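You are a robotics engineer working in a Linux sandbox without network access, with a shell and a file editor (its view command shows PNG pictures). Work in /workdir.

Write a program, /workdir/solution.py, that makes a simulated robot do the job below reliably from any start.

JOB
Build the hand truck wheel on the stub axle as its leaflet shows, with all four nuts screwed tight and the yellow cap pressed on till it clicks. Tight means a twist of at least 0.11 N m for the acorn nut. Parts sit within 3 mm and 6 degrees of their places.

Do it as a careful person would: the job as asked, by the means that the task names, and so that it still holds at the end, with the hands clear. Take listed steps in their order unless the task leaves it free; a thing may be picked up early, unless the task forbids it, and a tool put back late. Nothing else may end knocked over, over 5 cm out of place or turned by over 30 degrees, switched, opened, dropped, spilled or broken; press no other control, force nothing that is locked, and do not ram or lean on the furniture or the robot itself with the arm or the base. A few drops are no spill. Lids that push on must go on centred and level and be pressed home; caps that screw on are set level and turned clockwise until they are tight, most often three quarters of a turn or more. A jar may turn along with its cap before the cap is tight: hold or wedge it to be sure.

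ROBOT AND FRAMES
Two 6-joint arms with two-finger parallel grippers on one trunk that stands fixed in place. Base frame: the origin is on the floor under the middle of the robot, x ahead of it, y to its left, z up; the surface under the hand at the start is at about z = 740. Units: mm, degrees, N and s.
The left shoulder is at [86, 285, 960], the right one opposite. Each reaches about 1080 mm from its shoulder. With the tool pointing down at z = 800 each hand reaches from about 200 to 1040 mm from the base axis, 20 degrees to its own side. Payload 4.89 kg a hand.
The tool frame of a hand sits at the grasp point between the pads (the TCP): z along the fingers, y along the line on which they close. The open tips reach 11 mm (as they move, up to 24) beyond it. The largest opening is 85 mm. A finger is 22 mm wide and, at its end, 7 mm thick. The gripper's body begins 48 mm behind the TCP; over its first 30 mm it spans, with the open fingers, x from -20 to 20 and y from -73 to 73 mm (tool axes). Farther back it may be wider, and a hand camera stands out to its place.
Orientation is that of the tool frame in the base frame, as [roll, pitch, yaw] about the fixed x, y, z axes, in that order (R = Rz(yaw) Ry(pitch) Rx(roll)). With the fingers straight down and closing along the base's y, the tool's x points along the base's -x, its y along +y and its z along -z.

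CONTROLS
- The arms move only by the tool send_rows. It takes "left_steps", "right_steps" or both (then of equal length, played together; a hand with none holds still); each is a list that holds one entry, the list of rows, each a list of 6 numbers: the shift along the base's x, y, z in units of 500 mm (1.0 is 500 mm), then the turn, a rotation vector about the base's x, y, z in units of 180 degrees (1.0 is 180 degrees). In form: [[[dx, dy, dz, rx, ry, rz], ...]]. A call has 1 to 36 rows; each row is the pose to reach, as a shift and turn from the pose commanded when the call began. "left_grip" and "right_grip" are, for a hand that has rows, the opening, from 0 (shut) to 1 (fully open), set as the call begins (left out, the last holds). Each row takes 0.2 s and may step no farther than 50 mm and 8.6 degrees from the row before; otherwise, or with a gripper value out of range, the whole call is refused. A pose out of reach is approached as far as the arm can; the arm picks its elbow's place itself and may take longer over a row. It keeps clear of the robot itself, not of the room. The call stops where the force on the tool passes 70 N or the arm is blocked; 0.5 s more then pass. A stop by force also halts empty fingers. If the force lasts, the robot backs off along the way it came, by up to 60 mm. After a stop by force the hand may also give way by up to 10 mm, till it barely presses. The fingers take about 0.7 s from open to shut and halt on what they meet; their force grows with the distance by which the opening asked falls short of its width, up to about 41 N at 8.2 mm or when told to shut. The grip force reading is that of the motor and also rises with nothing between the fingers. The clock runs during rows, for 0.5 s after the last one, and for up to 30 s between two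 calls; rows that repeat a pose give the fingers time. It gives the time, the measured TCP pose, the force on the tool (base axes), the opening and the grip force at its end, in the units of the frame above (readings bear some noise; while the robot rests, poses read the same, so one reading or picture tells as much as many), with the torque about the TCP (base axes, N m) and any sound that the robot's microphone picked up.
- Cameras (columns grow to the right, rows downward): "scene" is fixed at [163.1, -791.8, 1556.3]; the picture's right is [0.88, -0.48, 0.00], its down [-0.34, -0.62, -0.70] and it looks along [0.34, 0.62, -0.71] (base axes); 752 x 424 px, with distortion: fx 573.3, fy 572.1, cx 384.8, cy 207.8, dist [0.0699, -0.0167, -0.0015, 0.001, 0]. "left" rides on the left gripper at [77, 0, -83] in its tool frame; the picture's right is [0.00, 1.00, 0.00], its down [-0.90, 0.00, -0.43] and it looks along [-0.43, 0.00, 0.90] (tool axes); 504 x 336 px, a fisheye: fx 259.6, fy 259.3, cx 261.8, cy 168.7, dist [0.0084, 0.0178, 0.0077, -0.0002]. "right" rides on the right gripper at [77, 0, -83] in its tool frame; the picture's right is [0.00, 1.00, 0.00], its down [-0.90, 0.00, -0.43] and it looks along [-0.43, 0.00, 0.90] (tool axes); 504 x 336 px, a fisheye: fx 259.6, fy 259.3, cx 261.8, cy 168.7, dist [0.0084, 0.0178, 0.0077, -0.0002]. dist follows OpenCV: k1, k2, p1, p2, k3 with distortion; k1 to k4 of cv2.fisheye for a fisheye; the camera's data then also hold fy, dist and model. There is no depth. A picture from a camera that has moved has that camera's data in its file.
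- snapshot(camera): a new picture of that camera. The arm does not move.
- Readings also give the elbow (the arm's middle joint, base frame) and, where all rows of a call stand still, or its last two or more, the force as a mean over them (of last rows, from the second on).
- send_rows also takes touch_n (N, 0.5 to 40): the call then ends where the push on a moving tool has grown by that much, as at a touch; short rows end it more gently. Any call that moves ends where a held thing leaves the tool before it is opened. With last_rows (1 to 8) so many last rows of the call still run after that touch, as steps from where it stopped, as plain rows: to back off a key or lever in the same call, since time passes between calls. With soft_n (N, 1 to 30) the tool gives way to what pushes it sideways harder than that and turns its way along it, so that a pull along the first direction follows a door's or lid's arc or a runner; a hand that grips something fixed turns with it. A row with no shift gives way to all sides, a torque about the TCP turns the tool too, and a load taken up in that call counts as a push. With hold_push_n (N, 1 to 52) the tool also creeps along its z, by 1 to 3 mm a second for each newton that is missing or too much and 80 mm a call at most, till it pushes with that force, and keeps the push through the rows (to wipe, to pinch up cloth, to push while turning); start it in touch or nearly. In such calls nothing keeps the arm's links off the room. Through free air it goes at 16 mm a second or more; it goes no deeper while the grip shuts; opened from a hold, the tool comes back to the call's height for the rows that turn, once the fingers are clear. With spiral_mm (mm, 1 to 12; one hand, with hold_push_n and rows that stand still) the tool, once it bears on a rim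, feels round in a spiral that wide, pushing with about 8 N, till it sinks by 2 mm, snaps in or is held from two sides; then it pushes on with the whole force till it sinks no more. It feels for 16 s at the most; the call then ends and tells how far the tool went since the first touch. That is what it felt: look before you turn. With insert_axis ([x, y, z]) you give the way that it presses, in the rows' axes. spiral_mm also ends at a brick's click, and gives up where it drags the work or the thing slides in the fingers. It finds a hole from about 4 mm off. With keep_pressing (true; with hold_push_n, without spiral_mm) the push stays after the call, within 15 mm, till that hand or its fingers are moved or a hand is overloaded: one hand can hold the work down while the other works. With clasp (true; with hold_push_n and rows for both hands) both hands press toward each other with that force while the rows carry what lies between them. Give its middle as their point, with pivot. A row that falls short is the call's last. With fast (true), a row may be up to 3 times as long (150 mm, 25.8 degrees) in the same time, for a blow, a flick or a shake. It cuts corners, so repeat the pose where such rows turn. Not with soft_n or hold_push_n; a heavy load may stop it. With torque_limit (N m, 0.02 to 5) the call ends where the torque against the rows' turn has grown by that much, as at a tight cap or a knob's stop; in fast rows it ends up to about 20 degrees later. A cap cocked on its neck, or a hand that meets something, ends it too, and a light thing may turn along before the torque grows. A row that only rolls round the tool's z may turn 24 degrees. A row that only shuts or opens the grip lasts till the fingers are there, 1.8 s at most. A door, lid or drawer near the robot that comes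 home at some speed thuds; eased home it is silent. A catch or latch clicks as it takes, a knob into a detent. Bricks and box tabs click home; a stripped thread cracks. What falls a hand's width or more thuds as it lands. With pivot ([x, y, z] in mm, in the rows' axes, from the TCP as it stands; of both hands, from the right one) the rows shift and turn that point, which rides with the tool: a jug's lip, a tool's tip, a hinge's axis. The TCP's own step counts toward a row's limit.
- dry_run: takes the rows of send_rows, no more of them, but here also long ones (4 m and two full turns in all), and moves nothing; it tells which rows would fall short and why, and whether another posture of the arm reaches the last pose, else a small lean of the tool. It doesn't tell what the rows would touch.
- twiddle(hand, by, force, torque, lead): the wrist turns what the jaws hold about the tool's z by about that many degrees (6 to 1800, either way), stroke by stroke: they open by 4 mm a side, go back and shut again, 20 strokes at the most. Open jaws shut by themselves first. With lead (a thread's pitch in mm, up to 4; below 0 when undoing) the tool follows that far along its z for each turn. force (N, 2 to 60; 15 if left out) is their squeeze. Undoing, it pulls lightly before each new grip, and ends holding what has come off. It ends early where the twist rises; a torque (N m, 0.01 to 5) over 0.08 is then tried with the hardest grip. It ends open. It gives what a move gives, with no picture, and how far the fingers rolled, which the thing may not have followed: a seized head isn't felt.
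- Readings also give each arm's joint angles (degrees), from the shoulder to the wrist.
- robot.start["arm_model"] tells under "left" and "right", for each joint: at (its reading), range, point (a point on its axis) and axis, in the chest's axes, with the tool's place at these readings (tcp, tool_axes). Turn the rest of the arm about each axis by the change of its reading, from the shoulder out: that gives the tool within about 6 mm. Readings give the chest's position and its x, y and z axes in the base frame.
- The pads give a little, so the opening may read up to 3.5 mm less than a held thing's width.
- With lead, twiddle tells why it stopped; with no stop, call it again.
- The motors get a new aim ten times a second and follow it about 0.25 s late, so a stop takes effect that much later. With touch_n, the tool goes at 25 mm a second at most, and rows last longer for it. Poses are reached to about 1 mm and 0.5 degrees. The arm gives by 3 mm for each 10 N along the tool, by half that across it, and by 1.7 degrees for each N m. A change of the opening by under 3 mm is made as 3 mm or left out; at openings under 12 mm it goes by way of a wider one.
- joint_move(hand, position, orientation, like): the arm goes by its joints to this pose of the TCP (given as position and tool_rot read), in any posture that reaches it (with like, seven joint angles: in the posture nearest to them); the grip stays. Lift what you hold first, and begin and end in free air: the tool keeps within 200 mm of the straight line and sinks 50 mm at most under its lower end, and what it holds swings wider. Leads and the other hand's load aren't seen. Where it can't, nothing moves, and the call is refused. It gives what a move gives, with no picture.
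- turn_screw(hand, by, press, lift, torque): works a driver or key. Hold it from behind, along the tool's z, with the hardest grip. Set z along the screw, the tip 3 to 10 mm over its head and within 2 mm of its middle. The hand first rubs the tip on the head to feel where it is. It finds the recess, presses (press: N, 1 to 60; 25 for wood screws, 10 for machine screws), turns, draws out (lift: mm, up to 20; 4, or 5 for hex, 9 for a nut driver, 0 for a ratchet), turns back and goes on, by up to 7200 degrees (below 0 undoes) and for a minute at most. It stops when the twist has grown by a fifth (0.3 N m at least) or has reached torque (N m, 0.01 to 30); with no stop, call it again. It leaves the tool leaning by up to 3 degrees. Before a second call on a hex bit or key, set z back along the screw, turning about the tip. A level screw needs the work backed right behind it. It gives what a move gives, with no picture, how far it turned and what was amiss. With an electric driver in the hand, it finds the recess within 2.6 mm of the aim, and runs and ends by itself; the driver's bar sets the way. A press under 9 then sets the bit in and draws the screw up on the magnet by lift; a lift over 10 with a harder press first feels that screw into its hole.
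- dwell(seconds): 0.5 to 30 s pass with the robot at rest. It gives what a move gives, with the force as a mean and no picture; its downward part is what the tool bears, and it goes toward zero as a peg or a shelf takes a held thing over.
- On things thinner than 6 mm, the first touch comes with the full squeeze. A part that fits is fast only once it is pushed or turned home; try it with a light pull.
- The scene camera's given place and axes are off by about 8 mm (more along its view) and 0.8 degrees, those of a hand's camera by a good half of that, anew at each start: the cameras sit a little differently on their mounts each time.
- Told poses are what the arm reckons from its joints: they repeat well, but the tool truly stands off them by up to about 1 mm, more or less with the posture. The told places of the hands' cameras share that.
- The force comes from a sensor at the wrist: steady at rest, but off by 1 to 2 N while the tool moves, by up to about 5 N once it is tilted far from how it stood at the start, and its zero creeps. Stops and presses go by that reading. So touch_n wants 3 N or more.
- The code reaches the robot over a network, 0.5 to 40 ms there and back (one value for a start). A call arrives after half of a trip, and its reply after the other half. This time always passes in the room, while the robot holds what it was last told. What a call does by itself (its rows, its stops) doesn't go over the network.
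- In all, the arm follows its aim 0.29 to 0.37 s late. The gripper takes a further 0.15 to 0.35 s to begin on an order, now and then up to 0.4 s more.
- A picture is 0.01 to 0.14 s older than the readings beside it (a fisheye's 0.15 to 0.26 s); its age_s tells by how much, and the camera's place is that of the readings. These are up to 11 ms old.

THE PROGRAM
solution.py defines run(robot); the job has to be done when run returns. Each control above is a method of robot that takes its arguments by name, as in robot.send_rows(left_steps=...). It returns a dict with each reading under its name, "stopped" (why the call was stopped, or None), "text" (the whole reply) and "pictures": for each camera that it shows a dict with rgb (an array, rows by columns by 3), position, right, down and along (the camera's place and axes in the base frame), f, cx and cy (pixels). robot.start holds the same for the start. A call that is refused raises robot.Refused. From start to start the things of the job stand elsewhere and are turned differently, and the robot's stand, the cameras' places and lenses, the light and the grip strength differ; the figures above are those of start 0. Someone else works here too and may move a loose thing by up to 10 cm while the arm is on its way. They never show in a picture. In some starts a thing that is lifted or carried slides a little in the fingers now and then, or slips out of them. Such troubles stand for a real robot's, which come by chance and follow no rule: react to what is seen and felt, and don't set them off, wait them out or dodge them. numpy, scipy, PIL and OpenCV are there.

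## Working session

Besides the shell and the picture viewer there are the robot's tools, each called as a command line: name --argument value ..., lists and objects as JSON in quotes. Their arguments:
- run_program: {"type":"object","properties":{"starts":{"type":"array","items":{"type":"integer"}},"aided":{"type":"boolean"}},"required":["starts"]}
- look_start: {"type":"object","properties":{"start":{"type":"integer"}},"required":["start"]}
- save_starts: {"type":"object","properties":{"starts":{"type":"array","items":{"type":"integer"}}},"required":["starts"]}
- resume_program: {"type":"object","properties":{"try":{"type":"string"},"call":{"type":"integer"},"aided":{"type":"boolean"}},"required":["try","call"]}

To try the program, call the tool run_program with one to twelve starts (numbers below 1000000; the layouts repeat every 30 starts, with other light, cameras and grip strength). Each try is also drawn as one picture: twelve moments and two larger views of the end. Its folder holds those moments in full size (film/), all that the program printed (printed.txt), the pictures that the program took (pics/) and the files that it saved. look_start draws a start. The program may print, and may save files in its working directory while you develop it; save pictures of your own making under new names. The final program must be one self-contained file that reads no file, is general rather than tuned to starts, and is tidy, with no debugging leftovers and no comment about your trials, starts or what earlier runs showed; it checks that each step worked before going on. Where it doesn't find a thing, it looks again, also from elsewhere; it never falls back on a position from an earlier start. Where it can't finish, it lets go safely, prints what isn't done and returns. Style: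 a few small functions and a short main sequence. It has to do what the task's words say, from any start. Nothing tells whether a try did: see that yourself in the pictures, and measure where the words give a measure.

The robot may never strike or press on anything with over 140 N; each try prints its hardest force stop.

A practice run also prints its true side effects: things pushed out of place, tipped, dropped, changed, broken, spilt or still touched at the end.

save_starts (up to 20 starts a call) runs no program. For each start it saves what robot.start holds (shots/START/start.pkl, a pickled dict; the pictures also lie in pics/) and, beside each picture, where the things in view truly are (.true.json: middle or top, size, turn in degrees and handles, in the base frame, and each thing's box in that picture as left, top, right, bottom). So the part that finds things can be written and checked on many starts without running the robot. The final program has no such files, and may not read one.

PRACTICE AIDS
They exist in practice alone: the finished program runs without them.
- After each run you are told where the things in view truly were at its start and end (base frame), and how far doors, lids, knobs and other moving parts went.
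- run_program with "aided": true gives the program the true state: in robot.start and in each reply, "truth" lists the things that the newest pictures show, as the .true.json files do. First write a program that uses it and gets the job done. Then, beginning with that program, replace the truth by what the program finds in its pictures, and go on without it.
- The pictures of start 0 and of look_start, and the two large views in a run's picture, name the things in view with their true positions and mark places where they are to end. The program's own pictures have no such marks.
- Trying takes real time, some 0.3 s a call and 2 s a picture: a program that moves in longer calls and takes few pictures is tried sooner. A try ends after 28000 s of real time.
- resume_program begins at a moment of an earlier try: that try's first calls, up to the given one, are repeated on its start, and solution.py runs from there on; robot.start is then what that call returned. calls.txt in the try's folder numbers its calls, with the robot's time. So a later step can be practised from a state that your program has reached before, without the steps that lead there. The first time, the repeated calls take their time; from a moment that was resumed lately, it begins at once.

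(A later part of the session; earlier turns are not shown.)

```bash
cd /workdir && cat src/a_base.py src/b_shapes.py src/c_view.py
```

```text
"""Builds the hand truck wheel on its stub axle, in the leaflet's order.

Lengths are mm, angles degrees. A pose is a point and a rotation matrix; a part's point is the
middle of its foot and its z is its axis.
"""
from contextlib import suppress
from dataclasses import dataclass
from itertools import product
from typing import NamedTuple

import cv2
import numpy as np
from scipy.spatial.distance import cdist
from scipy.spatial.transform import Rotation

X, Y, Z = np.eye(3)
TABLE = 740.


class Trouble(Exception):
    """A step did not work."""


class Unreachable(Trouble):
    """The arm cannot take a way; it has not moved."""


class Dropped(Trouble):
    """A part left the fingers; the second argument tells which and where."""


def unit(v):
    return v / (np.linalg.norm(v, axis=-1, keepdims=True) + 1e-12)


def turn(axis, degrees=1.):
    return Rotation.from_rotvec(np.multiply(axis, degrees), degrees=True).as_matrix()


def turn_between(start, end):
    return Rotation.from_matrix(end @ start.T).as_rotvec(degrees=True)


def heading(v):
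    return np.degrees(np.arctan2(v[1], v[0]))


def tilt(R):
    return np.degrees(np.arccos(np.clip(R[2, 2], -1, 1)))


def down(yaw=0., lean=0.):
    """Tool pointing down with its camera behind, the tips leaning forward, turned by yaw."""
    return turn(Z, yaw) @ turn(Y, 180 - lean)


def tip_reach(gap):
    return np.interp(gap, [15, 25, 35, 50, 70, 85], [24.1, 23.9, 23.2, 20.8, 16.2, 10.8])


# ---------------------------------------------------------------- the parts' shapes

class Lathe:
    """A body turned from a profile of (radius, height) corners, as a mesh of edges."""

    def __init__(self, profile, sides=36, at=(0, 0, 0), stretch=1.):
        self.profile, self.at = np.array(profile, float), np.array(at, float)
        r, z = self.profile.T[:, :, None]
        angle = np.radians(90 + (np.arange(sides) + .5) * 360 / sides)
        grid = np.stack([r * np.cos(angle), r * np.sin(angle) * stretch, z + 0 * angle], -1) + at
        around, along = np.roll(grid, -1, 1) - grid, np.diff(grid, axis=0)
        faces = unit(np.cross(around[:-1] + around[1:], along))
        ring_faces = np.concatenate([faces[:1], faces, faces[-1:]])
        edges = [(grid, around, ring_faces[:-1], ring_faces[1:]),
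                 (grid[:-1], along, np.roll(faces, 1, 1), faces)]
        start, run, left, right = (np.concatenate([a.reshape(-1, 3) for a in both])
                                   for both in zip(*edges))
        pieces = np.ceil(np.linalg.norm(run, axis=1) / (2 + r.max() / 10)).astype(int)
        edge = np.repeat(np.arange(len(run)), pieces)
        share = np.concatenate([(np.arange(n) + .5) / n for n in pieces if n])
        self.points = start[edge] + share[:, None] * run[edge]
        self.runs, self.faces = run[edge] / pieces[edge, None], np.stack([left[edge], right[edge]])
        self.sharp = (left * right).sum(1)[edge] < .75
        self.section = cv2.fillPoly(np.zeros((440, 440), np.uint8), [np.int32(self.profile * 4)], 1)
        self.section = cv2.erode(self.section, np.ones((3, 3))) * (sides > 4)

    def contour(self, eye):
        """Points and runs of the creases and outlines that face the eye."""
        front = ((eye - self.points) * self.faces).sum(2) > 0
        shown = (front[0] != front[1]) | (front[0] & self.sharp)
        return self.points[shown], self.runs[shown]

    def holds(self, points):
        x, y, z = np.moveaxis(points - self.at, -1, 0) * 4
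        return self.section[np.clip(z, -1, 439).astype(int), np.minimum(np.hypot(x, y), 439).astype(int)] > 0


def tube(inner, outer, low, high):
    return Lathe([(inner, low), (outer, low), (outer, high), (inner, high), (inner, low)])


def arc(r, z, wide, high, degrees):
    return [(r + wide * np.cos(a), z + high * np.sin(a)) for a in np.radians(degrees)]


def contour(bodies, eye):
    """What the eye sees of several bodies' contours, in their own frame."""
    points, runs = map(np.concatenate, zip(*(body.contour(eye) for body in bodies)))
    rays = points + unit(eye - points) * np.geomspace(1.5, 60, 10)[:, None, None]
    seen = ~np.any([body.holds(rays).any(0) for body in bodies], 0)
    return points[seen], runs[seen]


@dataclass(frozen=True)
class Part:
    colour: int
    radius: float
    height: float
    width: float        # of the place where it is gripped
    tips: float         # height of the finger tips over its foot in that grip
    shows: float        # the least share of its outer edge that has its colour once it is on
    bodies: list
    hole: float = 0.    # radius within which its colour does not show from above
    fill: float = .8    # the share of its picture that has its colour
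    wall: float = 0.    # distance of the grip from its axis
    sunk: float = -1.   # up to what height it is hidden once it is on
    studs: bool = False
    two_sided: bool = False

    @property
    def large(self):
        return self.radius > 50

    def points(self, foot, R):
        return np.vstack([body.points[::3] for body in self.bodies]) @ R.T + foot


RED, BLUE, YELLOW, DARK, GREY = range(5)
STUDS = [turn(Z, angle) @ X * 38 for angle in (45, 135, 225, 315)]
BOLTS = [np.array([x, y, 0.]) for x in (-38, 38) for y in (-58, 58)]
AXLE_HEIGHT = 98
WHEEL_ROOM = 180        # how far from the axle a loose part has to be for the hand to get at it later
STAND = [Lathe([(0, 0), (70.7, 0), (70.7, 7.5), (0, 7.5)], 4, stretch=1.4),
         Lathe([(15, 7.5), (15, 13), (7.7, 13)]),
         Lathe([(0, 14), (7.7, 14), (7.7, 95), (6, AXLE_HEIGHT), (0, AXLE_HEIGHT)])]
PARTS = {
    'collar': Part(DARK, 13, 16, 26, 4, .45, [tube(8.4, 12.85, 1.1, 15.2)], two_sided=True),
    'washer': Part(GREY, 16, 3, 32, -2.5, .73, [tube(8.4, 16.1, 2.5, 2.8)], hole=8, two_sided=True),
    'bearing': Part(BLUE, 17.5, 11, 35, 3.5, .33, [
        Lathe([(8.6, 0), (17.3, 0), (17.3, 10), (15.3, 10), (15.3, 9.8), (10.6, 9.8), (10.6, 10),
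               (8.6, 10), (8.6, 0)])], hole=8, fill=.4, two_sided=True),
    'hub': Part(RED, 62.5, 53, 41, 36.5, .35, [
        Lathe([(18, 0), (62.5, 0), (62.5, 2), (52.5, 2), (52.5, 33), (50, 35), (20, 35), (20, 46),
               (18, 46), (18, 0)], 48),
        *(Lathe([(0, 35), (4, 35), (4, 52), (0, 52)], 12, at) for at in STUDS)], studs=True),
    'sleeve': Part(YELLOW, 11.5, 24, 23, 8, .12, [tube(8.5, 11.4, 1.1, 22.9)], sunk=20, two_sided=True),
    'tire': Part(DARK, 100, 52, 47, 32, .45, [
        Lathe([(64, .7), *arc(83.6, 19.6, 16.4, 18.9, range(-90, 1, 30)),
               *arc(83.6, 32.4, 16.4, 18.9, range(0, 91, 30)), (64, 51.3), (53.4, 43.6), (53.4, 8.4), (64, .7)], 48)],
        hole=50, wall=76, two_sided=True),
    'rim': Part(RED, 62.5, 12, 48.5, 4, .56, [
        Lathe([(21.5, 0), (50, 0), (62.3, 8), (62.3, 10), (50.2, 10), (50, 2), (24, 2), (24, 11),
               (21.5, 11), (21.5, 0)], 48),
        *(Lathe([(6, 2), (4.7, 2), (4.7, 0)], 12, at) for at in STUDS)], hole=21, studs=True),
    'nut': Part(GREY, 7.5, 23, 13, 3, 0, [
        Lathe([(4.3, 8), (4.3, 0), (8, 0), (8, 1.8), (6, 1.8)], 18),
        Lathe([(0, 1.8), (7.5, 1.8), (7.5, 17.2), (0, 17.2)], 6),
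        Lathe(arc(0, 17.3, 5.8, 5.7, range(0, 91, 30)), 12)], fill=.4),
    'cap': Part(YELLOW, 15, 22, 30, 3, .5, [
        Lathe([(0, 13), (8, 13), (8, 1), (15.1, 1), (15.1, 12.7),
               *arc(0, 13, 14.7, 8, range(15, 91, 15))])], fill=.95),
}


@dataclass(frozen=True)
class Step:
    """One step of the leaflet; the heights are over the table."""
    kind: str
    seat: float                     # where the part's foot ends
    entry: float = AXLE_HEIGHT      # where it meets what it has to slip over
    ledge: float = 0.               # what the finger tips cannot get below
    drive: float = 0.               # how far it is screwed or pressed to get to its seat
    stud: int = None


STEPS = [Step('collar', 14, ledge=29), Step('washer', 30), Step('bearing', 33), Step('hub', 33, 44),
         Step('sleeve', 44, ledge=79), Step('bearing', 68, ledge=79), Step('tire', 29, 66, 68),
         Step('rim', 67, 85), *(Step('nut', 69.5, 85, drive=7.5, stud=stud) for stud in (0, 2, 1, 3)),
         Step('washer', 79, ledge=79), Step('cap', 83, drive=2)]
HUB, RIM = STEPS[3], STEPS[7]
OUTLINES = {'hub': [(62.5, 0, 10, 0), (52.5, 0, 35, 0), (20, 0, 46, 0)],     # radius, base, top, hole
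            'tire': [(95, 0, 52, 57), (100, 6, 46, 53)],
            'rim': [(50, 0, 2, 0), (62.5, 0, 10, 50), (24, 0, 11, 0)]}
PITCH = 1.25
SCREWED_NUTS = [Lathe([(8, 0), (8, 1.8), (7, 1.8), (7, 17.2), *arc(0, 17.3, 5.8, 5.7, range(0, 91, 30))],
                      12, at + 36.5 * Z) for at in STUDS]
TIGHT, AMPLE = .125, .17        # the least twist that counts for a nut and the one aimed at, N m


def twins(kind):
    """The kinds that look like this one from afar, itself included."""
    return [other for other, part in PARTS.items()
            if (part.colour, part.large) == (PARTS[kind].colour, PARTS[kind].large)]


CAMERA = np.array([77., 0, -83])     # a hand camera's place in the tool frame


def finger_slices(gap):
    """Corners of cross-sections through one finger, from its tip to the palm, in the tool frame."""
    tip, inner = tip_reach(gap), gap / 2
    slices = [(tip, 11, inner, inner + 7), (tip - 19, 11, inner, inner + 11),
              (tip - 38, 14, inner, inner + 17), (-48, 20, 0, .75 * inner + 41), (-78, 20, 0, 63 + inner / 4)]
    return np.array([[(x, y, z) for x in (-half, half) for y in sides] for z, half, *sides in slices])


# ---------------------------------------------------------------- seeing

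class View:
    """A hand camera's picture. The mount is that camera's shift and turn from its told place."""

    def __init__(self, picture, mount, tcp, tool, gap):
        self.picture, self.mount = picture, mount
        self.rgb = cv2.GaussianBlur(picture['rgb'].astype(np.float32) / 255, (0, 0), .6)
        self.lab = cv2.cvtColor(self.rgb, cv2.COLOR_RGB2Lab)
        self.told = np.column_stack([picture[axis] for axis in ('right', 'down', 'along')])
        self.colours = colour_shares(self.rgb)
        fingers = [finger_slices(gap) * [1, side, 1] @ tool.T + tcp for side in (1, -1)]
        self.clear = self.outside(np.vstack(f[i:i + 2]) for f in fingers for i in range(4))

    def camera(self):
        return self.picture['position'] + self.told @ self.mount[:3], self.told @ turn(self.mount[3:])

    def pixels(self, points):
        eye, axes = self.camera()
        lens, ray = self.picture, (points - eye) @ axes
        off = np.hypot(ray[..., :1], ray[..., 1:2]) + 1e-9
        angle = np.arctan2(off, ray[..., 2:])
        bent = angle * np.polyval([*lens['dist'][::-1], 1], angle ** 2)
        return ray[..., :2] * bent / off * [lens['f'], lens['fy']] + [lens['cx'], lens['cy']]

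    def outside(self, solids, margin=0):
        """1 where the picture shows none of the convex solids, each given by its corners."""
        mask = np.ones(self.rgb.shape[:2], np.float32)
        for corners in solids:
            cv2.fillConvexPoly(mask, cv2.convexHull(np.int32(self.pixels(corners).clip(-999, 1500) + .5)), 0)
        return cv2.erode(mask, np.ones((2 * margin + 1,) * 2))

    def colour_share(self, part, foot, R):
        """How much of the part's outer edge, in that pose, has its colour."""
        points = contour(part.bodies, (self.camera()[0] - foot) @ R)[0]
        outer = points[(np.hypot(*points[:, :2].T) > .8 * part.radius) & (points[:, 2] > part.sunk)]
        outer[:, :2] *= 1 - 1.2 / part.radius
        return sample(self.colours, self.pixels(outer[None] @ R.T + foot))[0, :, part.colour].mean()

    def contrast(self, part, foot, R):
        """Near 1 if the part's colour fills its outline in that pose and ends there, near 0 if not."""
        def mean(where):
            return np.average(self.colours[..., part.colour], weights=where * self.clear + 1e-9)

        hole = [(x, y, part.height) for x, y in arc(0, 0, part.hole, part.hole, range(0, 360, 30))]
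        off = self.outside([part.points(foot, R)])
        around = cv2.erode(off, np.ones((3, 3))) - cv2.erode(off, np.ones((9, 9)))
        return min(mean((1 - off) * self.outside([hole @ R.T + foot])) / part.fill, 1) - mean(around)

    def edges(self, bodies, foot, R, offsets):
        """For each contour point: its weight, the edge strength at the offsets across it, and how
        far it moves that way as the part shifts and turns and as the camera shifts and turns."""
        eye, axes = self.camera()
        points, runs = contour(bodies, (eye - foot) @ R)
        points = points @ R.T + foot
        at = self.pixels(points)
        slopes = self.pixels(points[:, None] + np.eye(3)) - at[:, None]
        run = np.einsum('ni,nij->nj', runs @ R.T, slopes)
        across = unit(run)[:, ::-1] * [1, -1]
        pull = np.einsum('nij,nj->ni', slopes, across)
        moves = np.hstack([pull, np.radians(np.cross(points - foot, pull)),
                           -pull @ axes, -np.radians(np.cross(points - eye, pull)) @ axes])
        line, half = at[:, None] + offsets[:, None] * across[:, None], max(.6, offsets[-1] / 10) * across[:, None]
        step = sample(self.lab, line + half) - sample(self.lab, line - half)
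        weight = np.linalg.norm(run, axis=1) * (sample(self.clear, line[:, [0, -1]]).min(1) > .99)
        return weight, np.linalg.norm(step, axis=2) ** .5, moves


def colour_shares(rgb):
    """How red, blue, yellow, dark and grey each pixel is, judged against the table's wood."""
    r, g, b = np.moveaxis(rgb, -1, 0)
    wooden = (g > .7 * r) & (g < .95 * r) & (b > .55 * g) & (b < .86 * g) & (g > .2)
    wood = np.median(rgb[wooden], 0) if wooden.any() else np.array([.63, .54, .38])
    r, g, b = np.moveaxis(np.log((rgb + .02) / (wood + .02)), -1, 0)

    def ramp(value, low, high):
        return np.clip((value - low) / (high - low), 0, 1)

    red, blue = ramp(r - g, .35, .6), cv2.dilate(ramp(b - r, .6, .9), np.ones((2, 2)))
    yellow = ramp(g - b, .17, .45) * (1 - red)
    dark = ramp(-g, .55, .9) * (1 - red) * (1 - blue) * (1 - yellow)
    grey = ramp(b - r, .12, .36) * (1 - blue) * (1 - ramp(-g, .7, 1.1))
    return np.dstack([red, blue, yellow, dark, grey]).astype(np.float32)


def sample(image, pixels):
    return cv2.remap(image, pixels.astype(np.float32), None, cv2.INTER_LINEAR)


def errors(shift, spin=(0, 0, 0), axes=np.eye(3)):
    """Rows of freedom for fit: likely shifts along and turns about the axes."""
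    return np.kron(np.eye(2), axes.T) * np.array([*shift, *spin])[:, None]


def fit(views, bodies, foot, R, freedom, spans=(10, 6, 3, 2)):
    """Moves the bodies until their contours lie on the views' edges, searching spans pixels wide.

    Each row of freedom is one likely error: a shift and turn of the part, then of the camera's
    mount. Returns the pose, the contours' length in view and their mean edge strength."""
    freedom = np.array([[*row, *[0] * (12 - len(row))] for row in freedom if np.any(row)])
    moved, random = np.zeros(len(freedom)), np.random.default_rng(0)
    for span in spans:
        offsets = np.linspace(-span, span, 41)
        weight, strength, moves = map(np.concatenate, zip(*(v.edges(bodies, foot, R, offsets) for v in views)))
        moves, share, prior = moves @ freedom.T, weight / (weight.sum() + 1e-9), np.eye(len(moved))
        strength -= strength.mean(1, keepdims=True) * .5

        def score(tries):
            index = np.clip(tries @ moves.T * (20 / span) + 20.5, 0, 40).astype(int)
            return strength[np.arange(len(share)), index] @ share

        best, spread = 0 * moved, np.linalg.inv(moves.T * share @ moves * len(moved) * 6 / span ** 2 + prior)
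        for _ in range(4 if span > 3 else 0):
            tries = random.multivariate_normal(best, spread, 300, method='cholesky')
            elite = tries[np.argsort(score(tries) - .01 * ((moved + tries) ** 2).sum(1))[-25:]]
            best, spread = elite.mean(0), .8 * np.cov(elite.T) + .1 * spread
        for _ in range(12 if span <= 3 else 0):
            pull = np.maximum(strength, 0) ** 3 * np.exp(-(offsets - (moves @ best)[:, None]) ** 2 * 5 / span ** 2) + 1e-9
            trust = weight * pull.sum(1) ** .33 / 20
            best = np.linalg.solve(moves.T * trust @ moves + prior, moves.T @ (trust * (pull @ offsets) / pull.sum(1)) - moved)
        moved, step = moved + best, best @ freedom
        foot, R = foot + step[:3], turn(step[3:6]) @ R
        views[0].mount += step[6:]
    return foot, R, weight.sum(), score(best[None])[0]


class Plan:
    """The views' colour shares laid on a level plane; what the hiding solids cover is left out."""
    CELL = 2.

    def __init__(self, views, middle, reach, hiding=()):
        x, y = (np.arange(-r, r + 1, self.CELL) for r in np.broadcast_to(reach, 2))
        self.points = middle + x[:, None, None] * X + y[:, None] * Y
        total, self.weight = 0, 0
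        for view in views:
            pixels, rays = view.pixels(self.points), view.camera()[0] - self.points
            sharpness = (rays[..., 2] * 300 / (rays ** 2).sum(2)) ** 3
            weight = sample(view.clear * view.outside(hiding, 3), pixels) * sharpness
            total, self.weight = total + sample(view.colours, pixels) * weight[..., None], self.weight + weight
        self.seen = (self.weight > .02).astype(np.float32)
        self.colours = total / (self.weight[..., None] + 1e-9) * self.seen[..., None]

    def spots(self, part, least=.18):
        """(strength, point) for each patch of the part's colour and size, the strongest first."""
        outer = part.radius * 1.15 + 4
        offsets = np.arange(-int((outer + 8) / self.CELL), int((outer + 8) / self.CELL) + 1) * self.CELL
        distance = np.hypot(offsets, offsets[:, None])
        share = self.colours[..., part.colour]

        def mean(where, values=share):
            kernel = where / where.sum()
            return cv2.filter2D(values, -1, kernel) / np.maximum(cv2.filter2D(self.seen, -1, kernel), .6)

        strength = (mean((distance >= part.hole) & (distance <= part.radius * .93))
                    - 1.5 * mean((distance > outer) & (distance < outer + 8)))
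        if part.hole:
            strength -= .5 * mean(distance < part.hole * .7, self.colours.sum(2) if part.studs else share)
        peaks = (strength > least) & (strength == cv2.dilate(strength, np.uint8(distance < part.radius + 6)))
        return sorted(zip(strength[peaks], self.points[peaks]), key=lambda spot: -spot[0])

    def largest(self, mask, closing):
        """The points of the mask's largest patch, with gaps up to closing mm filled."""
        kernel = np.ones((int(closing / self.CELL) | 1,) * 2)
        count, labels, stats, _ = cv2.connectedComponentsWithStats(cv2.morphologyEx(np.uint8(mask), cv2.MORPH_CLOSE, kernel))
        return self.points[labels == 1 + stats[1:, cv2.CC_STAT_AREA].argmax()] if count > 1 else np.zeros((0, 3))


def rests(part):
    """The ways that a part may lie, as (orientation, whether it is tilted)."""
    nut = part is PARTS['nut']
    spins = (0, 30, 60) if part.studs else (0, 30) if nut else (0,)
    for slope, spin in product([0] if part.two_sided else [0, 180], spins):
        yield turn(Y, slope) @ turn(Z, spin), False
    for way, spin in product(range(0, 180 if part.two_sided else 360, 30), spins[:1 + nut]):
        yield turn(Z, way) @ turn(Y, 90) @ turn(Z, spin), True
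    for way, slope in product(range(0, 360, 60), [20, 50] if part.radius > 1.3 * part.height else [125] * nut):
        yield turn(Z, way) @ turn(Y, slope), True


def lowest(part, foot, R):
    """The height of the part's lowest point."""
    return foot[2] + min(R[2, 2], 0) * part.height - np.hypot(*R[:2, 2]) * part.radius


def shows_hole(views, foot, R):
    """Above 0 if the dark hole of a nut or cap shows where this pose has it, below 0 if it doesn't."""
    evidence = 0
    for view in views:
        facing = max(unit(foot - view.camera()[0]) @ R[:, 2], 0)
        light = sample(view.lab, view.pixels(foot + np.array([[*arc(0, 0, 1.5, 1.5, range(0, 360, 90)),
            *arc(0, 0, 20, 20, range(0, 360, 30))]]) @ np.array([R[:, 0], R[:, 1]])))[0, :, 0]
        evidence += facing * np.clip(.65 - light[:4].min() / (np.median(light[4:]) + 1), -.3, .3)
    return evidence


def measure(views, kind, middle, admits):
    """The admitted poses of the part near middle, each as (merit, how clearly it shows, kind, foot, R)."""
    part = PARTS[kind]
    spans = (16, 9, 5, 3, 2) if part.large else (9, 5, 3, 2)
    for R, tilted in rests(part):
        freedom = [*errors((4, 4, 3)), [0, 0, 0, *(R[:, 2] * 10)]]
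        if tilted:
            freedom += [[0, 0, 0, *(Z * 12)], [0, 0, 0, *(unit(np.cross(Z, R[:, 2])) * (3 if tilt(R) > 89 else 10))]]
        foot, R, length, sharpness = fit(views, part.bodies, middle - R[:, 2] * part.height / 2, R, freedom, spans)
        if sharpness > 1 and admits(kind, foot, R):
            clarity = sharpness * (1 + np.mean([view.contrast(part, foot, R) for view in views])) / 2
            merit = clarity ** 2 * length ** .4 * (.88 if tilted else 1)
            if not part.two_sided and not part.large:
                merit *= 1 + shows_hole(views, foot, R)
            yield merit, clarity, kind, foot, R


def recognise(views, guesses, admits, least):
    """The guess that fits best, with its pose: (kind, foot, R), or None if its clarity is under least."""
    results = [result for guess in guesses for result in measure(views, guess.kind, guess.at, admits)]
    _, clarity, kind, foot, R = max(results, key=lambda result: result[0], default=[0] * 5)
    if clarity < least:
        return None
    if tilt(R) < 7:
        R = turn(Z, heading(R[:, 0]))
    elif abs(tilt(R) - 90) < 10:
        R = turn(unit(np.cross(Z, R[:, 2])), 90 - tilt(R)) @ R
    sink = lowest(PARTS[kind], foot, R) - TABLE
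    if abs(sink) < 6:
        spin = errors((2, 2, 0), (0, 0, 3))
        foot, R, *_ = fit(views, PARTS[kind].bodies, foot - sink * Z, R, spin, (5, 3, 2))
    return kind, foot, R
```

```bash
cd /workdir && cat src/d_table.py src/e_arm.py
```

```text
# ---------------------------------------------------------------- what stands on the table

def apart(a, b):
    return np.hypot(*np.subtract(a[:2], b[:2]))


@dataclass(eq=False)
class Thing:
    kind: str
    at: np.ndarray
    strength: float = 1.    # how clearly it showed
    pose: tuple = None      # known after a close look

    def overlaps(self, other):
        part, distance = PARTS[self.kind], apart(self.at, other.at)
        return abs(distance - part.wall) < part.radius - part.wall + PARTS[other.kind].radius * .6


class Post(NamedTuple):
    """An obstacle as an upright cylinder; it may be a ring and may hang over the table."""
    x: float
    y: float
    radius: float
    top: float
    hole: float = 0.
    base: float = 0.

    def solids(self, lowest=TABLE):
        """The corners of convex solids that make it up."""
        around, levels = np.arange(0, 360, 30), np.linspace(max(self.base, lowest), self.top, 3)
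        return [np.array([(x, y, z) for r in {self.radius, self.hole} for x, y in arc(self.x, self.y, r, r, angles)
                          for z in levels]) for angles in (around[:, None] + (0, 15, 30) if self.hole else [around])]


def gaps(spheres, posts):
    """How far each sphere (x, y, z, radius) is beside, over and under each post."""
    _, _, radius, top, hole, base = np.transpose(posts)
    distance, z, size = cdist(spheres[:, :2], np.array(posts)[:, :2]), spheres[:, 2:3], spheres[:, 3:]
    beside = np.maximum(distance - radius, np.where(hole, hole - distance, -np.inf))
    return beside - size, z - top - size, base - z - size


def room(spheres, posts):
    return np.max(gaps(spheres, posts), 0).min()


def as_spheres(points, radius=0.):
    return np.pad(np.atleast_2d(points), [(0, 0), (0, 1)], constant_values=radius)


def top_at(posts, point, margin):
    """The height of what stands within margin of the point."""
    return np.array(posts)[gaps(as_spheres(point), posts)[0][0] < margin, 3].max(initial=TABLE)


class Table:
    """The axle's foot, the wheel built so far, the loose things and the other obstacles."""
    REACH = np.array([370., 540.])

    def __init__(self, axle):
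        self.axle, self.wheel, self.wheel_yaw = axle, axle, 0.
        self.turned = 0.    # how far the nut in work has been screwed on
        self.things, self.mounted, self.leaflet, self.rests = [], [], [], []

    def stud(self, index):
        return self.wheel + turn(Z, self.wheel_yaw) @ STUDS[index]

    def site(self, step):
        if step.stud is not None:
            return self.stud(step.stud) + step.seat * Z
        return (self.wheel if step.kind in ('tire', 'rim') else self.axle) + step.seat * Z

    def find_wheel(self, view, hidden=None):
        """Measures by all but a hidden stud how the wheel, which spins freely, stands; False if it can't."""
        def match(bodies, yaw, spans):
            return fit([view], bodies, self.site(HUB), turn(Z, yaw), errors((.6, .6, 0), (0, 0, 3)), spans)

        nuts = [step.stud for step in self.mounted if step.stud is not None]
        bare = [stud for i, stud in enumerate(PARTS['hub'].bodies[1:]) if i not in (*nuts, hidden)]
        bodies = bare + [SCREWED_NUTS[i] for i in nuts]
        foot, R, _, sharpness = max((match(bodies, self.wheel_yaw + change, (6, 3, 2)) for change in range(-40, 41, 5)),
                                    key=lambda result: result[3])
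        if sharpness < 1.1:
            return False
        if bare:
            foot, R, *_ = match(bare, heading(R[:, 0]), (4, 3, 2))
        self.wheel, self.wheel_yaw = foot - HUB.seat * Z, heading(R[:, 0])
        return True

    def find_leaflet(self, view):
        plan = Plan([view], self.axle + 300 * X, (170, 380))
        paper = plan.largest(plan.colours[..., GREY] > .6, 10)
        if len(paper) < 3000:
            raise Trouble('the leaflet is not in sight')
        ends = [paper[(paper[:, 0] + side * .4 * paper[:, 1]).argmin()] for side in (1, -1)]
        along = unit(ends[1] - ends[0])
        self.leaflet = [Post(*(foot + np.cross(along, Z) * depth)[:2], 14, TABLE + min(2 * depth + 10, 270))
                        for foot in np.linspace(ends[0] + 12 * along, ends[1] - 12 * along, 22)
                        for depth in range(12, 190, 22)]

    def is_fixed(self, thing):
        """Whether what looks like a loose nut or washer is the axle, a bolt, a stud or something on them."""
        if thing.kind == 'washer':
            return apart(thing.at, self.axle) < 9.5 and thing.at[2] < TABLE + AXLE_HEIGHT - 6
        tops = [self.axle + bolt + 20 * Z for bolt in BOLTS]
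        tops += [self.stud(index) + 98 * Z for index in range(4) if HUB in self.mounted]
        return thing.kind == 'nut' and (apart(thing.at, self.axle) < 13
                                        or any(apart(thing.at, top) < 9.5 and thing.at[2] < top[2] for top in tops))

    def wheel_posts(self):
        x, y, _ = self.axle
        posts = [Post(x, y, 8, TABLE + AXLE_HEIGHT), Post(x, y, 15, TABLE + 14)]
        posts += [Post(x + dx, y + dy, 8, TABLE + 13) for dx, dy, _ in BOLTS]
        posts += [Post(x + dx, y + dy, 13, TABLE + 8) for dx in range(-40, 41, 20) for dy in range(-60, 61, 20)]
        for step in self.mounted:
            part, (x, y, z) = PARTS[step.kind], self.site(step)
            outline = OUTLINES.get(step.kind, [(part.radius, 0, part.height, 0)])
            posts += [Post(x, y, radius, z + top, hole, z + base) for radius, base, top, hole in outline]
            posts += [Post(*self.stud(index)[:2], 4.5, z + 52, 0, z + 35) for index in range(4) if step is HUB]
        return posts

    def loose_posts(self, sizes=(False, True), without=None):
        return [Post(*t.at[:2], max(part.radius, 12) + 1, TABLE + 54 if part.large else t.at[2] + 13, 49 * bool(part.wall))
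                for t in self.things if (part := PARTS[t.kind]).large in sizes and t is not without]

    def posts(self, without=None):
        """All obstacles, or all but one thing and the loose thing or rest that it lies on."""
        loose = [post for post in self.loose_posts(without=without) + self.rests
                 if not (without and post.radius > 20 and post.hole <= apart(post, without.at) < post.radius)]
        return np.array(self.wheel_posts() + self.leaflet + loose)

    def supports(self, kind):
        """What a loose part of this kind may lie on."""
        return self.wheel_posts() + self.rests + ([] if PARTS[kind].large else self.loose_posts([True]))

    def admits(self, kind, foot, R):
        """Whether a part may lie like this: it neither floats nor is sunk into the wheel or the leaflet."""
        part = PARTS[kind]
        points = part.points(foot, R)
        under = top_at(self.supports(kind), points.mean(0), part.radius + 6)
        return (TABLE - 6 < lowest(part, foot, R) < under + 8 + 50 * part.large
                and room(as_spheres(points), self.wheel_posts() + self.leaflet) > -4.5)

    def floor(self):
        """The height that clears any loose thing, wherever it may have been put."""
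        return TABLE + (68 if self.loose_posts([True]) else 40)

    def add(self, thing):
        """Lists the thing in place of others of its size that were thought to be there."""
        part = PARTS[thing.kind]
        self.things = [thing] + [other for other in self.things if PARTS[other.kind].large != part.large
                                 or apart(other.at, thing.at) > part.radius * .6 + 10]

    def note(self, views, middle, reach, large):
        """Replaces the large or the small things round middle by those that the views show."""
        middle = np.array([*middle[:2], TABLE + 11])
        hiding = self.wheel_posts() + self.leaflet + ([] if large else self.loose_posts([True]))
        plan = Plan(views, middle, reach + (130 if large else 30), [solid for post in hiding for solid in post.solids()])

        def covered(point):
            cell = np.round((point - plan.points[0, 0])[:2] / plan.CELL).astype(int)
            return (np.all(abs(point - middle)[:2] < reach) and (large or plan.seen[tuple(cell)])
                    and np.all(abs(point - self.axle)[:2] < self.REACH + 60 * large))

        self.things = [t for t in self.things if PARTS[t.kind].large != large or not covered(t.at)]
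        found = [Thing(kind, point, strength) for kind, part in PARTS.items() if part.large == large
                 for strength, point in plan.spots(part) if covered(point)]
        for thing in sorted(found, key=lambda t: -t.strength):
            if not any(other.overlaps(thing) for other in self.things if PARTS[other.kind].large >= large):
                self.things.append(thing)

    def spots(self, views, kind, middle, reach, least=.18):
        """What may be this kind of part round middle, on the table or on top of something, the clearest first."""
        part, wheel, below = PARTS[kind], self.wheel_posts(), self.supports(kind)
        low, high = min(part.height / 2, part.radius), max(part.height / 2, min(part.radius, 16)) + 9
        found, best = [], []
        for z in np.arange(TABLE + low, top_at(below, middle, reach + part.radius) + high, 6):
            hiding = [solid for post in wheel if post.top > z + 15 or post.radius < 10 and not part.large
                      for solid in post.solids(top_at(wheel, post[:3], -10) if post.radius < 10 else TABLE)]
            plan = Plan(views, np.array([*middle[:2], z]), reach + part.radius * 1.2 + 12, hiding)
            found += [Thing(kind, point, strength) for strength, point in plan.spots(part, least)
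                      if apart(point, middle) < reach and z < top_at(below, point, part.radius) + high
                      and (part.large or room(as_spheres(point), wheel) > low - 6)
                      and room(as_spheres(point), self.leaflet) > 5]
        for thing in sorted(found, key=lambda t: -t.strength):
            if all(np.linalg.norm(thing.at - other.at) > part.radius + 8 for other in best):
                best.append(thing)
        return [thing for thing in best if not self.is_fixed(thing)]

    def free_spots(self, part, near):
        """Points of the table with room round the part and off the wheel's place, the nearest first."""
        grid = [self.axle + (dx, dy, 0) for dx in range(-210, 261, 25) for dy in range(-450, 451, 25)]
        posts = self.posts()
        return sorted((spot for spot in grid if apart(spot, self.axle) > WHEEL_ROOM + 10 + part.radius
                       and (np.hypot(*(posts[:, :2] - spot[:2]).T) - posts[:, 2]).min() > part.radius + 30),
                      key=lambda spot: apart(spot, near))


# ---------------------------------------------------------------- the arms

@dataclass
class Hold:
    """A part's width and pose in the hand."""
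    kind: str
    width: float
    foot: np.ndarray
    R: np.ndarray
    feel: float = 0.            # how far above or below their aim the tips may find the floor
    leeway: float = 0.          # how much higher the tips may stay where something is in their way
    next_grip: tuple = (0, 0)   # yaw and lean of the grip that follows if it is put down
    play: tuple = (-4, 2.5)     # by how much the gap may differ from the width

    def tool_pose(self, foot, R):
        tool = R @ self.R.T
        return foot - tool @ self.foot, tool


def clearance(spheres, others):
    return (cdist(spheres[:, :3], others[:, :3]) - spheres[:, 3:] - others[:, 3]).min()


def hand_spheres(at, tool, gap, hold=None):
    """The fingers, the palm, the camera and what is held as rows of (x, y, z, radius)."""
    slices = finger_slices(gap)
    corners = np.vstack([*slices, *(slices[1:] + slices[:-1]) / 2])
    points = [corners * scale for scale in product((1, .5, 0), (1, -1), (1,))]
    if hold:
        part = PARTS[hold.kind]
        shell = [(x, y, z) for r in (part.radius, part.radius / 2) for z in (0, part.height)
                 for x, y in arc(0, 0, r, r, range(0, 360, 20))]
        points.append(shell @ hold.R.T + hold.foot)
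    local = np.vstack([as_spheres(np.vstack(points)), (80, 0, -100, 32), *((0, 0, z, 42) for z in (-105, -145, -185))])
    return np.column_stack([local[:, :3] @ tool.T + at, local[:, 3]])


class Arm:
    """One arm; at and tool are the pose that it was last told to take."""
    ROLL, UPPER_ARM, FOREARM = 168, 425, 392

    def __init__(self, robot, side):
        self.robot, self.side, self.sign = robot, side, 1 if side == 'right' else -1
        self.base = np.array([60., -420. * self.sign, 960.])
        self.rest = np.array([450., -520. * self.sign, 1100.])
        self.other = self.spheres(self.rest, down(), 85) * [1, -1, 1, 1]
        self.reply, self.mount, self.hold, self.heard = robot.start, np.zeros(6), None, ''
        self.at, self.tool = self.measured()
        self.way_out = []       # the poses that lead out from under an overhang

    def read(self, name):
        return np.array(self.reply[f'{self.side}_{name}'], float)

    def measured(self):
        return self.read('position'), Rotation.from_euler('xyz', self.read('tool_rot'), degrees=True).as_matrix()

    def wrist(self, at, z):
        """The three wrist joints' places, the last one first, for a tool that points along z."""
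        last = at - 242 * z
        slant = np.degrees(np.arcsin(min(1, 134 / apart(last, self.base))))
        side = turn(Z, heading(last - self.base) - self.sign * slant) @ Y
        middle = last - 100 * unit(np.cross(z, side))
        return last, middle, middle - self.sign * 134 * side

    def roll(self, at, tool):
        """The last joint's angle."""
        last, middle, _ = self.wrist(at, tool[:, 2])
        return -heading((middle - last) @ tool)

    def limbs(self, at, tool):
        """Spheres along the upper arm, the forearm and the wrist."""
        last, middle, first = self.wrist(at, tool[:, 2])
        length, ahead = np.linalg.norm(first - self.base), unit(first - self.base)
        along = min((length ** 2 + self.UPPER_ARM ** 2 - self.FOREARM ** 2) / (2 * length), self.UPPER_ARM)
        elbow = self.base + along * ahead + (self.UPPER_ARM ** 2 - along ** 2) ** .5 * unit(Z - ahead[2] * ahead)
        points = [*np.linspace(self.base, elbow, 7) + middle - first, *np.linspace(elbow, first, 8), middle, last]
        return np.column_stack([points, [80, *[65] * 7, *[50] * 6, 65, 65, 65]])

    def spheres(self, at, tool, gap, hold=None):
        return np.vstack([hand_spheres(at, tool, gap, hold), self.limbs(at, tool)])

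    def reaches(self, at, tool, rise=80):
        """Whether the arm can take this pose, rise from it and open the hand without meeting the robot."""
        stretch = self.wrist(at, tool[:, 2])[2] - self.base
        if (np.linalg.norm(stretch) < 180 or np.linalg.norm(stretch + rise * Z * (stretch[2] > -40)) > 802
                or abs(self.roll(at, tool)) > self.ROLL):
            return False
        hand, limbs = hand_spheres(at, tool, 85), self.limbs(at, tool)
        return clearance(hand, limbs[:-2]) > 10 and clearance(np.vstack([hand, limbs]), self.other) > 25

    def rows(self, poses):
        """The poses as rows, whose turns go on past half a circle."""
        rows, last = [], np.zeros(3)
        for at, tool in poses:
            spin = turn_between(self.tool, tool)
            last = min(spin, spin - 360 * unit(spin), key=lambda way: np.linalg.norm(way - last))
            rows.append([*((at - self.at) / 500), *(last / 180)])
        return {f'{self.side}_steps': [rows]}

    def play(self, poses, step=45., twist=8.3, grip=None, **options):
        """Goes through the poses in rows of at most step and twist; False if it was stopped."""
        rows, (at, tool) = [], (self.at, self.tool)
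        for next_at, next_tool in poses:
            spin = turn_between(tool, next_tool)
            count = int(max(np.linalg.norm(next_at - at) / step, np.linalg.norm(spin) / twist) - .001) + 1
            rows += [(at + (next_at - at) * t, turn(spin, t) @ tool) for t in np.arange(1, count + 1) / count]
            at, tool = next_at, next_tool
        if grip is not None:
            options[f'{self.side}_grip'] = grip / 85
        for first in range(0, len(rows), 36):
            batch = rows[first:first + 36]
            self.reply = self.robot.send_rows(**self.rows(batch), **options)
            self.heard += str(self.reply.get('heard') or '')
            short = self.reply['stopped'] or 'out of reach' in self.reply['text']
            if 'touch_n' in options and 'changed by' in (self.reply['stopped'] or ''):
                way = unit(batch[-1][0] - self.at)
                self.at = self.at + way * ((self.read('position') - self.at) @ way)
            else:
                self.at, self.tool = self.measured() if short or 'hold_push_n' in options else batch[-1]
            self.check_hold()
            if short:
                return False
        return True

    def check_hold(self):
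        if self.hold and ('left the tool' in (self.reply['stopped'] or '')
                          or self.read('finger_gap') < self.hold.width * .7):
            lost, self.hold = Thing(self.hold.kind, self.at + self.tool @ self.hold.foot), None
            raise Dropped(f'the {lost.kind} slipped out of the fingers', lost)

    def move(self, poses, **options):
        """Plays poses in free air."""
        if not self.play(poses, **options):
            raise Trouble(f'the {self.side} arm did not get through')
        at, tool = self.measured()
        if np.linalg.norm(at - self.at) > 2.5:      # it had given way to a push
            self.at, self.tool = at, tool
            self.play(poses[-1:])
        else:
            self.at, self.tool = (self.at + at) / 2, turn(turn_between(self.tool, tool), .5) @ self.tool

    def way(self, corner, at, tool, count):
        """Poses by way of a corner to a pose, such that the last joint keeps within its range."""
        stops, poses = np.array([self.at, corner, at]), []
        gone = np.cumsum([0, *np.linalg.norm(np.diff(stops, axis=0), axis=1) + 1e-6])
        rolls = np.linspace(self.roll(self.at, self.tool), self.roll(at, tool), count)
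        for t, roll in zip(np.linspace(0, 1, count), rolls):
            point = np.array([np.interp(t * gone[-1], gone, values) for values in stops.T])
            z = unit(self.tool[:, 2] * (1 - t) + tool[:, 2] * t)
            last, middle, _ = self.wrist(point, z)
            x = turn(z, roll) @ unit(middle - last)
            poses.append((point, np.column_stack([x, np.cross(z, x), z])))
        return poses

    def route(self, corner, at, tool, gap, posts, floor, step, twist):
        """That way, raised over the floor and the posts, and what it costs."""
        rough = self.way(corner, at, tool, 9)
        rows = max(max(np.linalg.norm(q - p) / step, np.linalg.norm(turn_between(R, S)) / twist)
                   for (p, R), (q, S) in zip(rough, rough[1:]))
        way, heights = self.way(corner, at, tool, int(rows * 8.4) + 2), []
        ends = np.vstack([self.spheres(*pose, gap, self.hold) for pose in (way[0], way[-1])])
        margin = np.where(posts[:, 3] > TABLE + 120, np.minimum(np.max(gaps(ends, posts), 0).min(0) - 4, 25), 25)
        for point, R in way:
            spheres = self.spheres(point, R, gap, self.hold)
            beside, over, _ = gaps(spheres, posts)
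            heights.append(point[2] + max((15 - over[beside < margin]).max(initial=0),
                                          floor - (spheres[:, 2] - spheres[:, 3]).min()))
        poses = [(np.array([*point[:2], max(heights[max(i - 1, 0):i + 2])]), R) for i, (point, R) in enumerate(way)]
        length = np.linalg.norm(np.diff([self.at, *(point for point, _ in poses), at], axis=0), axis=1).sum()
        return length + 1000 * sum(not self.reaches(*pose, rise=0) for pose in poses), poses

    def travel(self, at, tool, posts=np.zeros((0, 6)), floor=TABLE, grip=None, hover=0 * Z):
        """Goes up, across and down to hover by a pose, straight or round a corner on the robot's side."""
        if self.way_out:
            self.move(self.way_out)
            self.way_out = []
        pace = dict(step=35, twist=8.3) if self.hold else dict(step=50, twist=20)
        near, far = sorted([self.at, over := at + hover], key=lambda point: point[0])
        gap = max(self.read('finger_gap'), grip or 0)
        _, poses = min((self.route(corner, over, tool, gap, posts, floor, **pace)
                        for corner in (near, np.array([near[0], *far[1:]]))), key=lambda route: route[0])
        trial = [*poses[::len(poses) // 32 + 1], poses[-1], (at, tool)]
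        if 'every row is in reach' not in self.robot.dry_run(**self.rows(trial))['text']:
            raise Unreachable(f'the {self.side} arm cannot get there')
        if grip is not None and poses[0][0][2] > self.at[2] + 5:
            self.move(poses[:1])
        self.move([poses[0], *poses, poses[-1], (over, tool)], grip=grip, fast=not self.hold, **pace)

    def spin(self, degrees, twist=23.5, **options):
        """Rolls the hand; clockwise, seen from behind it, counts as more."""
        angles = np.linspace(0, degrees, int(abs(degrees) / twist) + 2)[1:]
        return self.play([(self.at, self.tool @ turn(Z, angle)) for angle in angles], twist=24, **options)

    def grip(self, opening):
        self.play([(self.at, self.tool)], grip=opening)
        return self.read('finger_gap')

    def lower(self, depth, touch, careful=(), way=-Z):
        """Goes down until a touch, gently near the careful depths and the end; returns how far it got."""
        start, levels = self.at, [0.]
        while levels[-1] < depth:
            gently = any(abs(levels[-1] + 3 - level) < 6 for level in (*careful, depth))
            levels.append(min(levels[-1] + (2 if gently else 5), depth))
        self.play([(start + level * way, self.tool) for level in levels[1:] or levels], touch_n=touch)
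        return (self.read('position') - start) @ way

    def look(self):
        picture = self.robot.snapshot(camera=self.side)['pictures'][self.side]
        return View(picture, self.mount, *self.measured(), self.read('finger_gap'))
```

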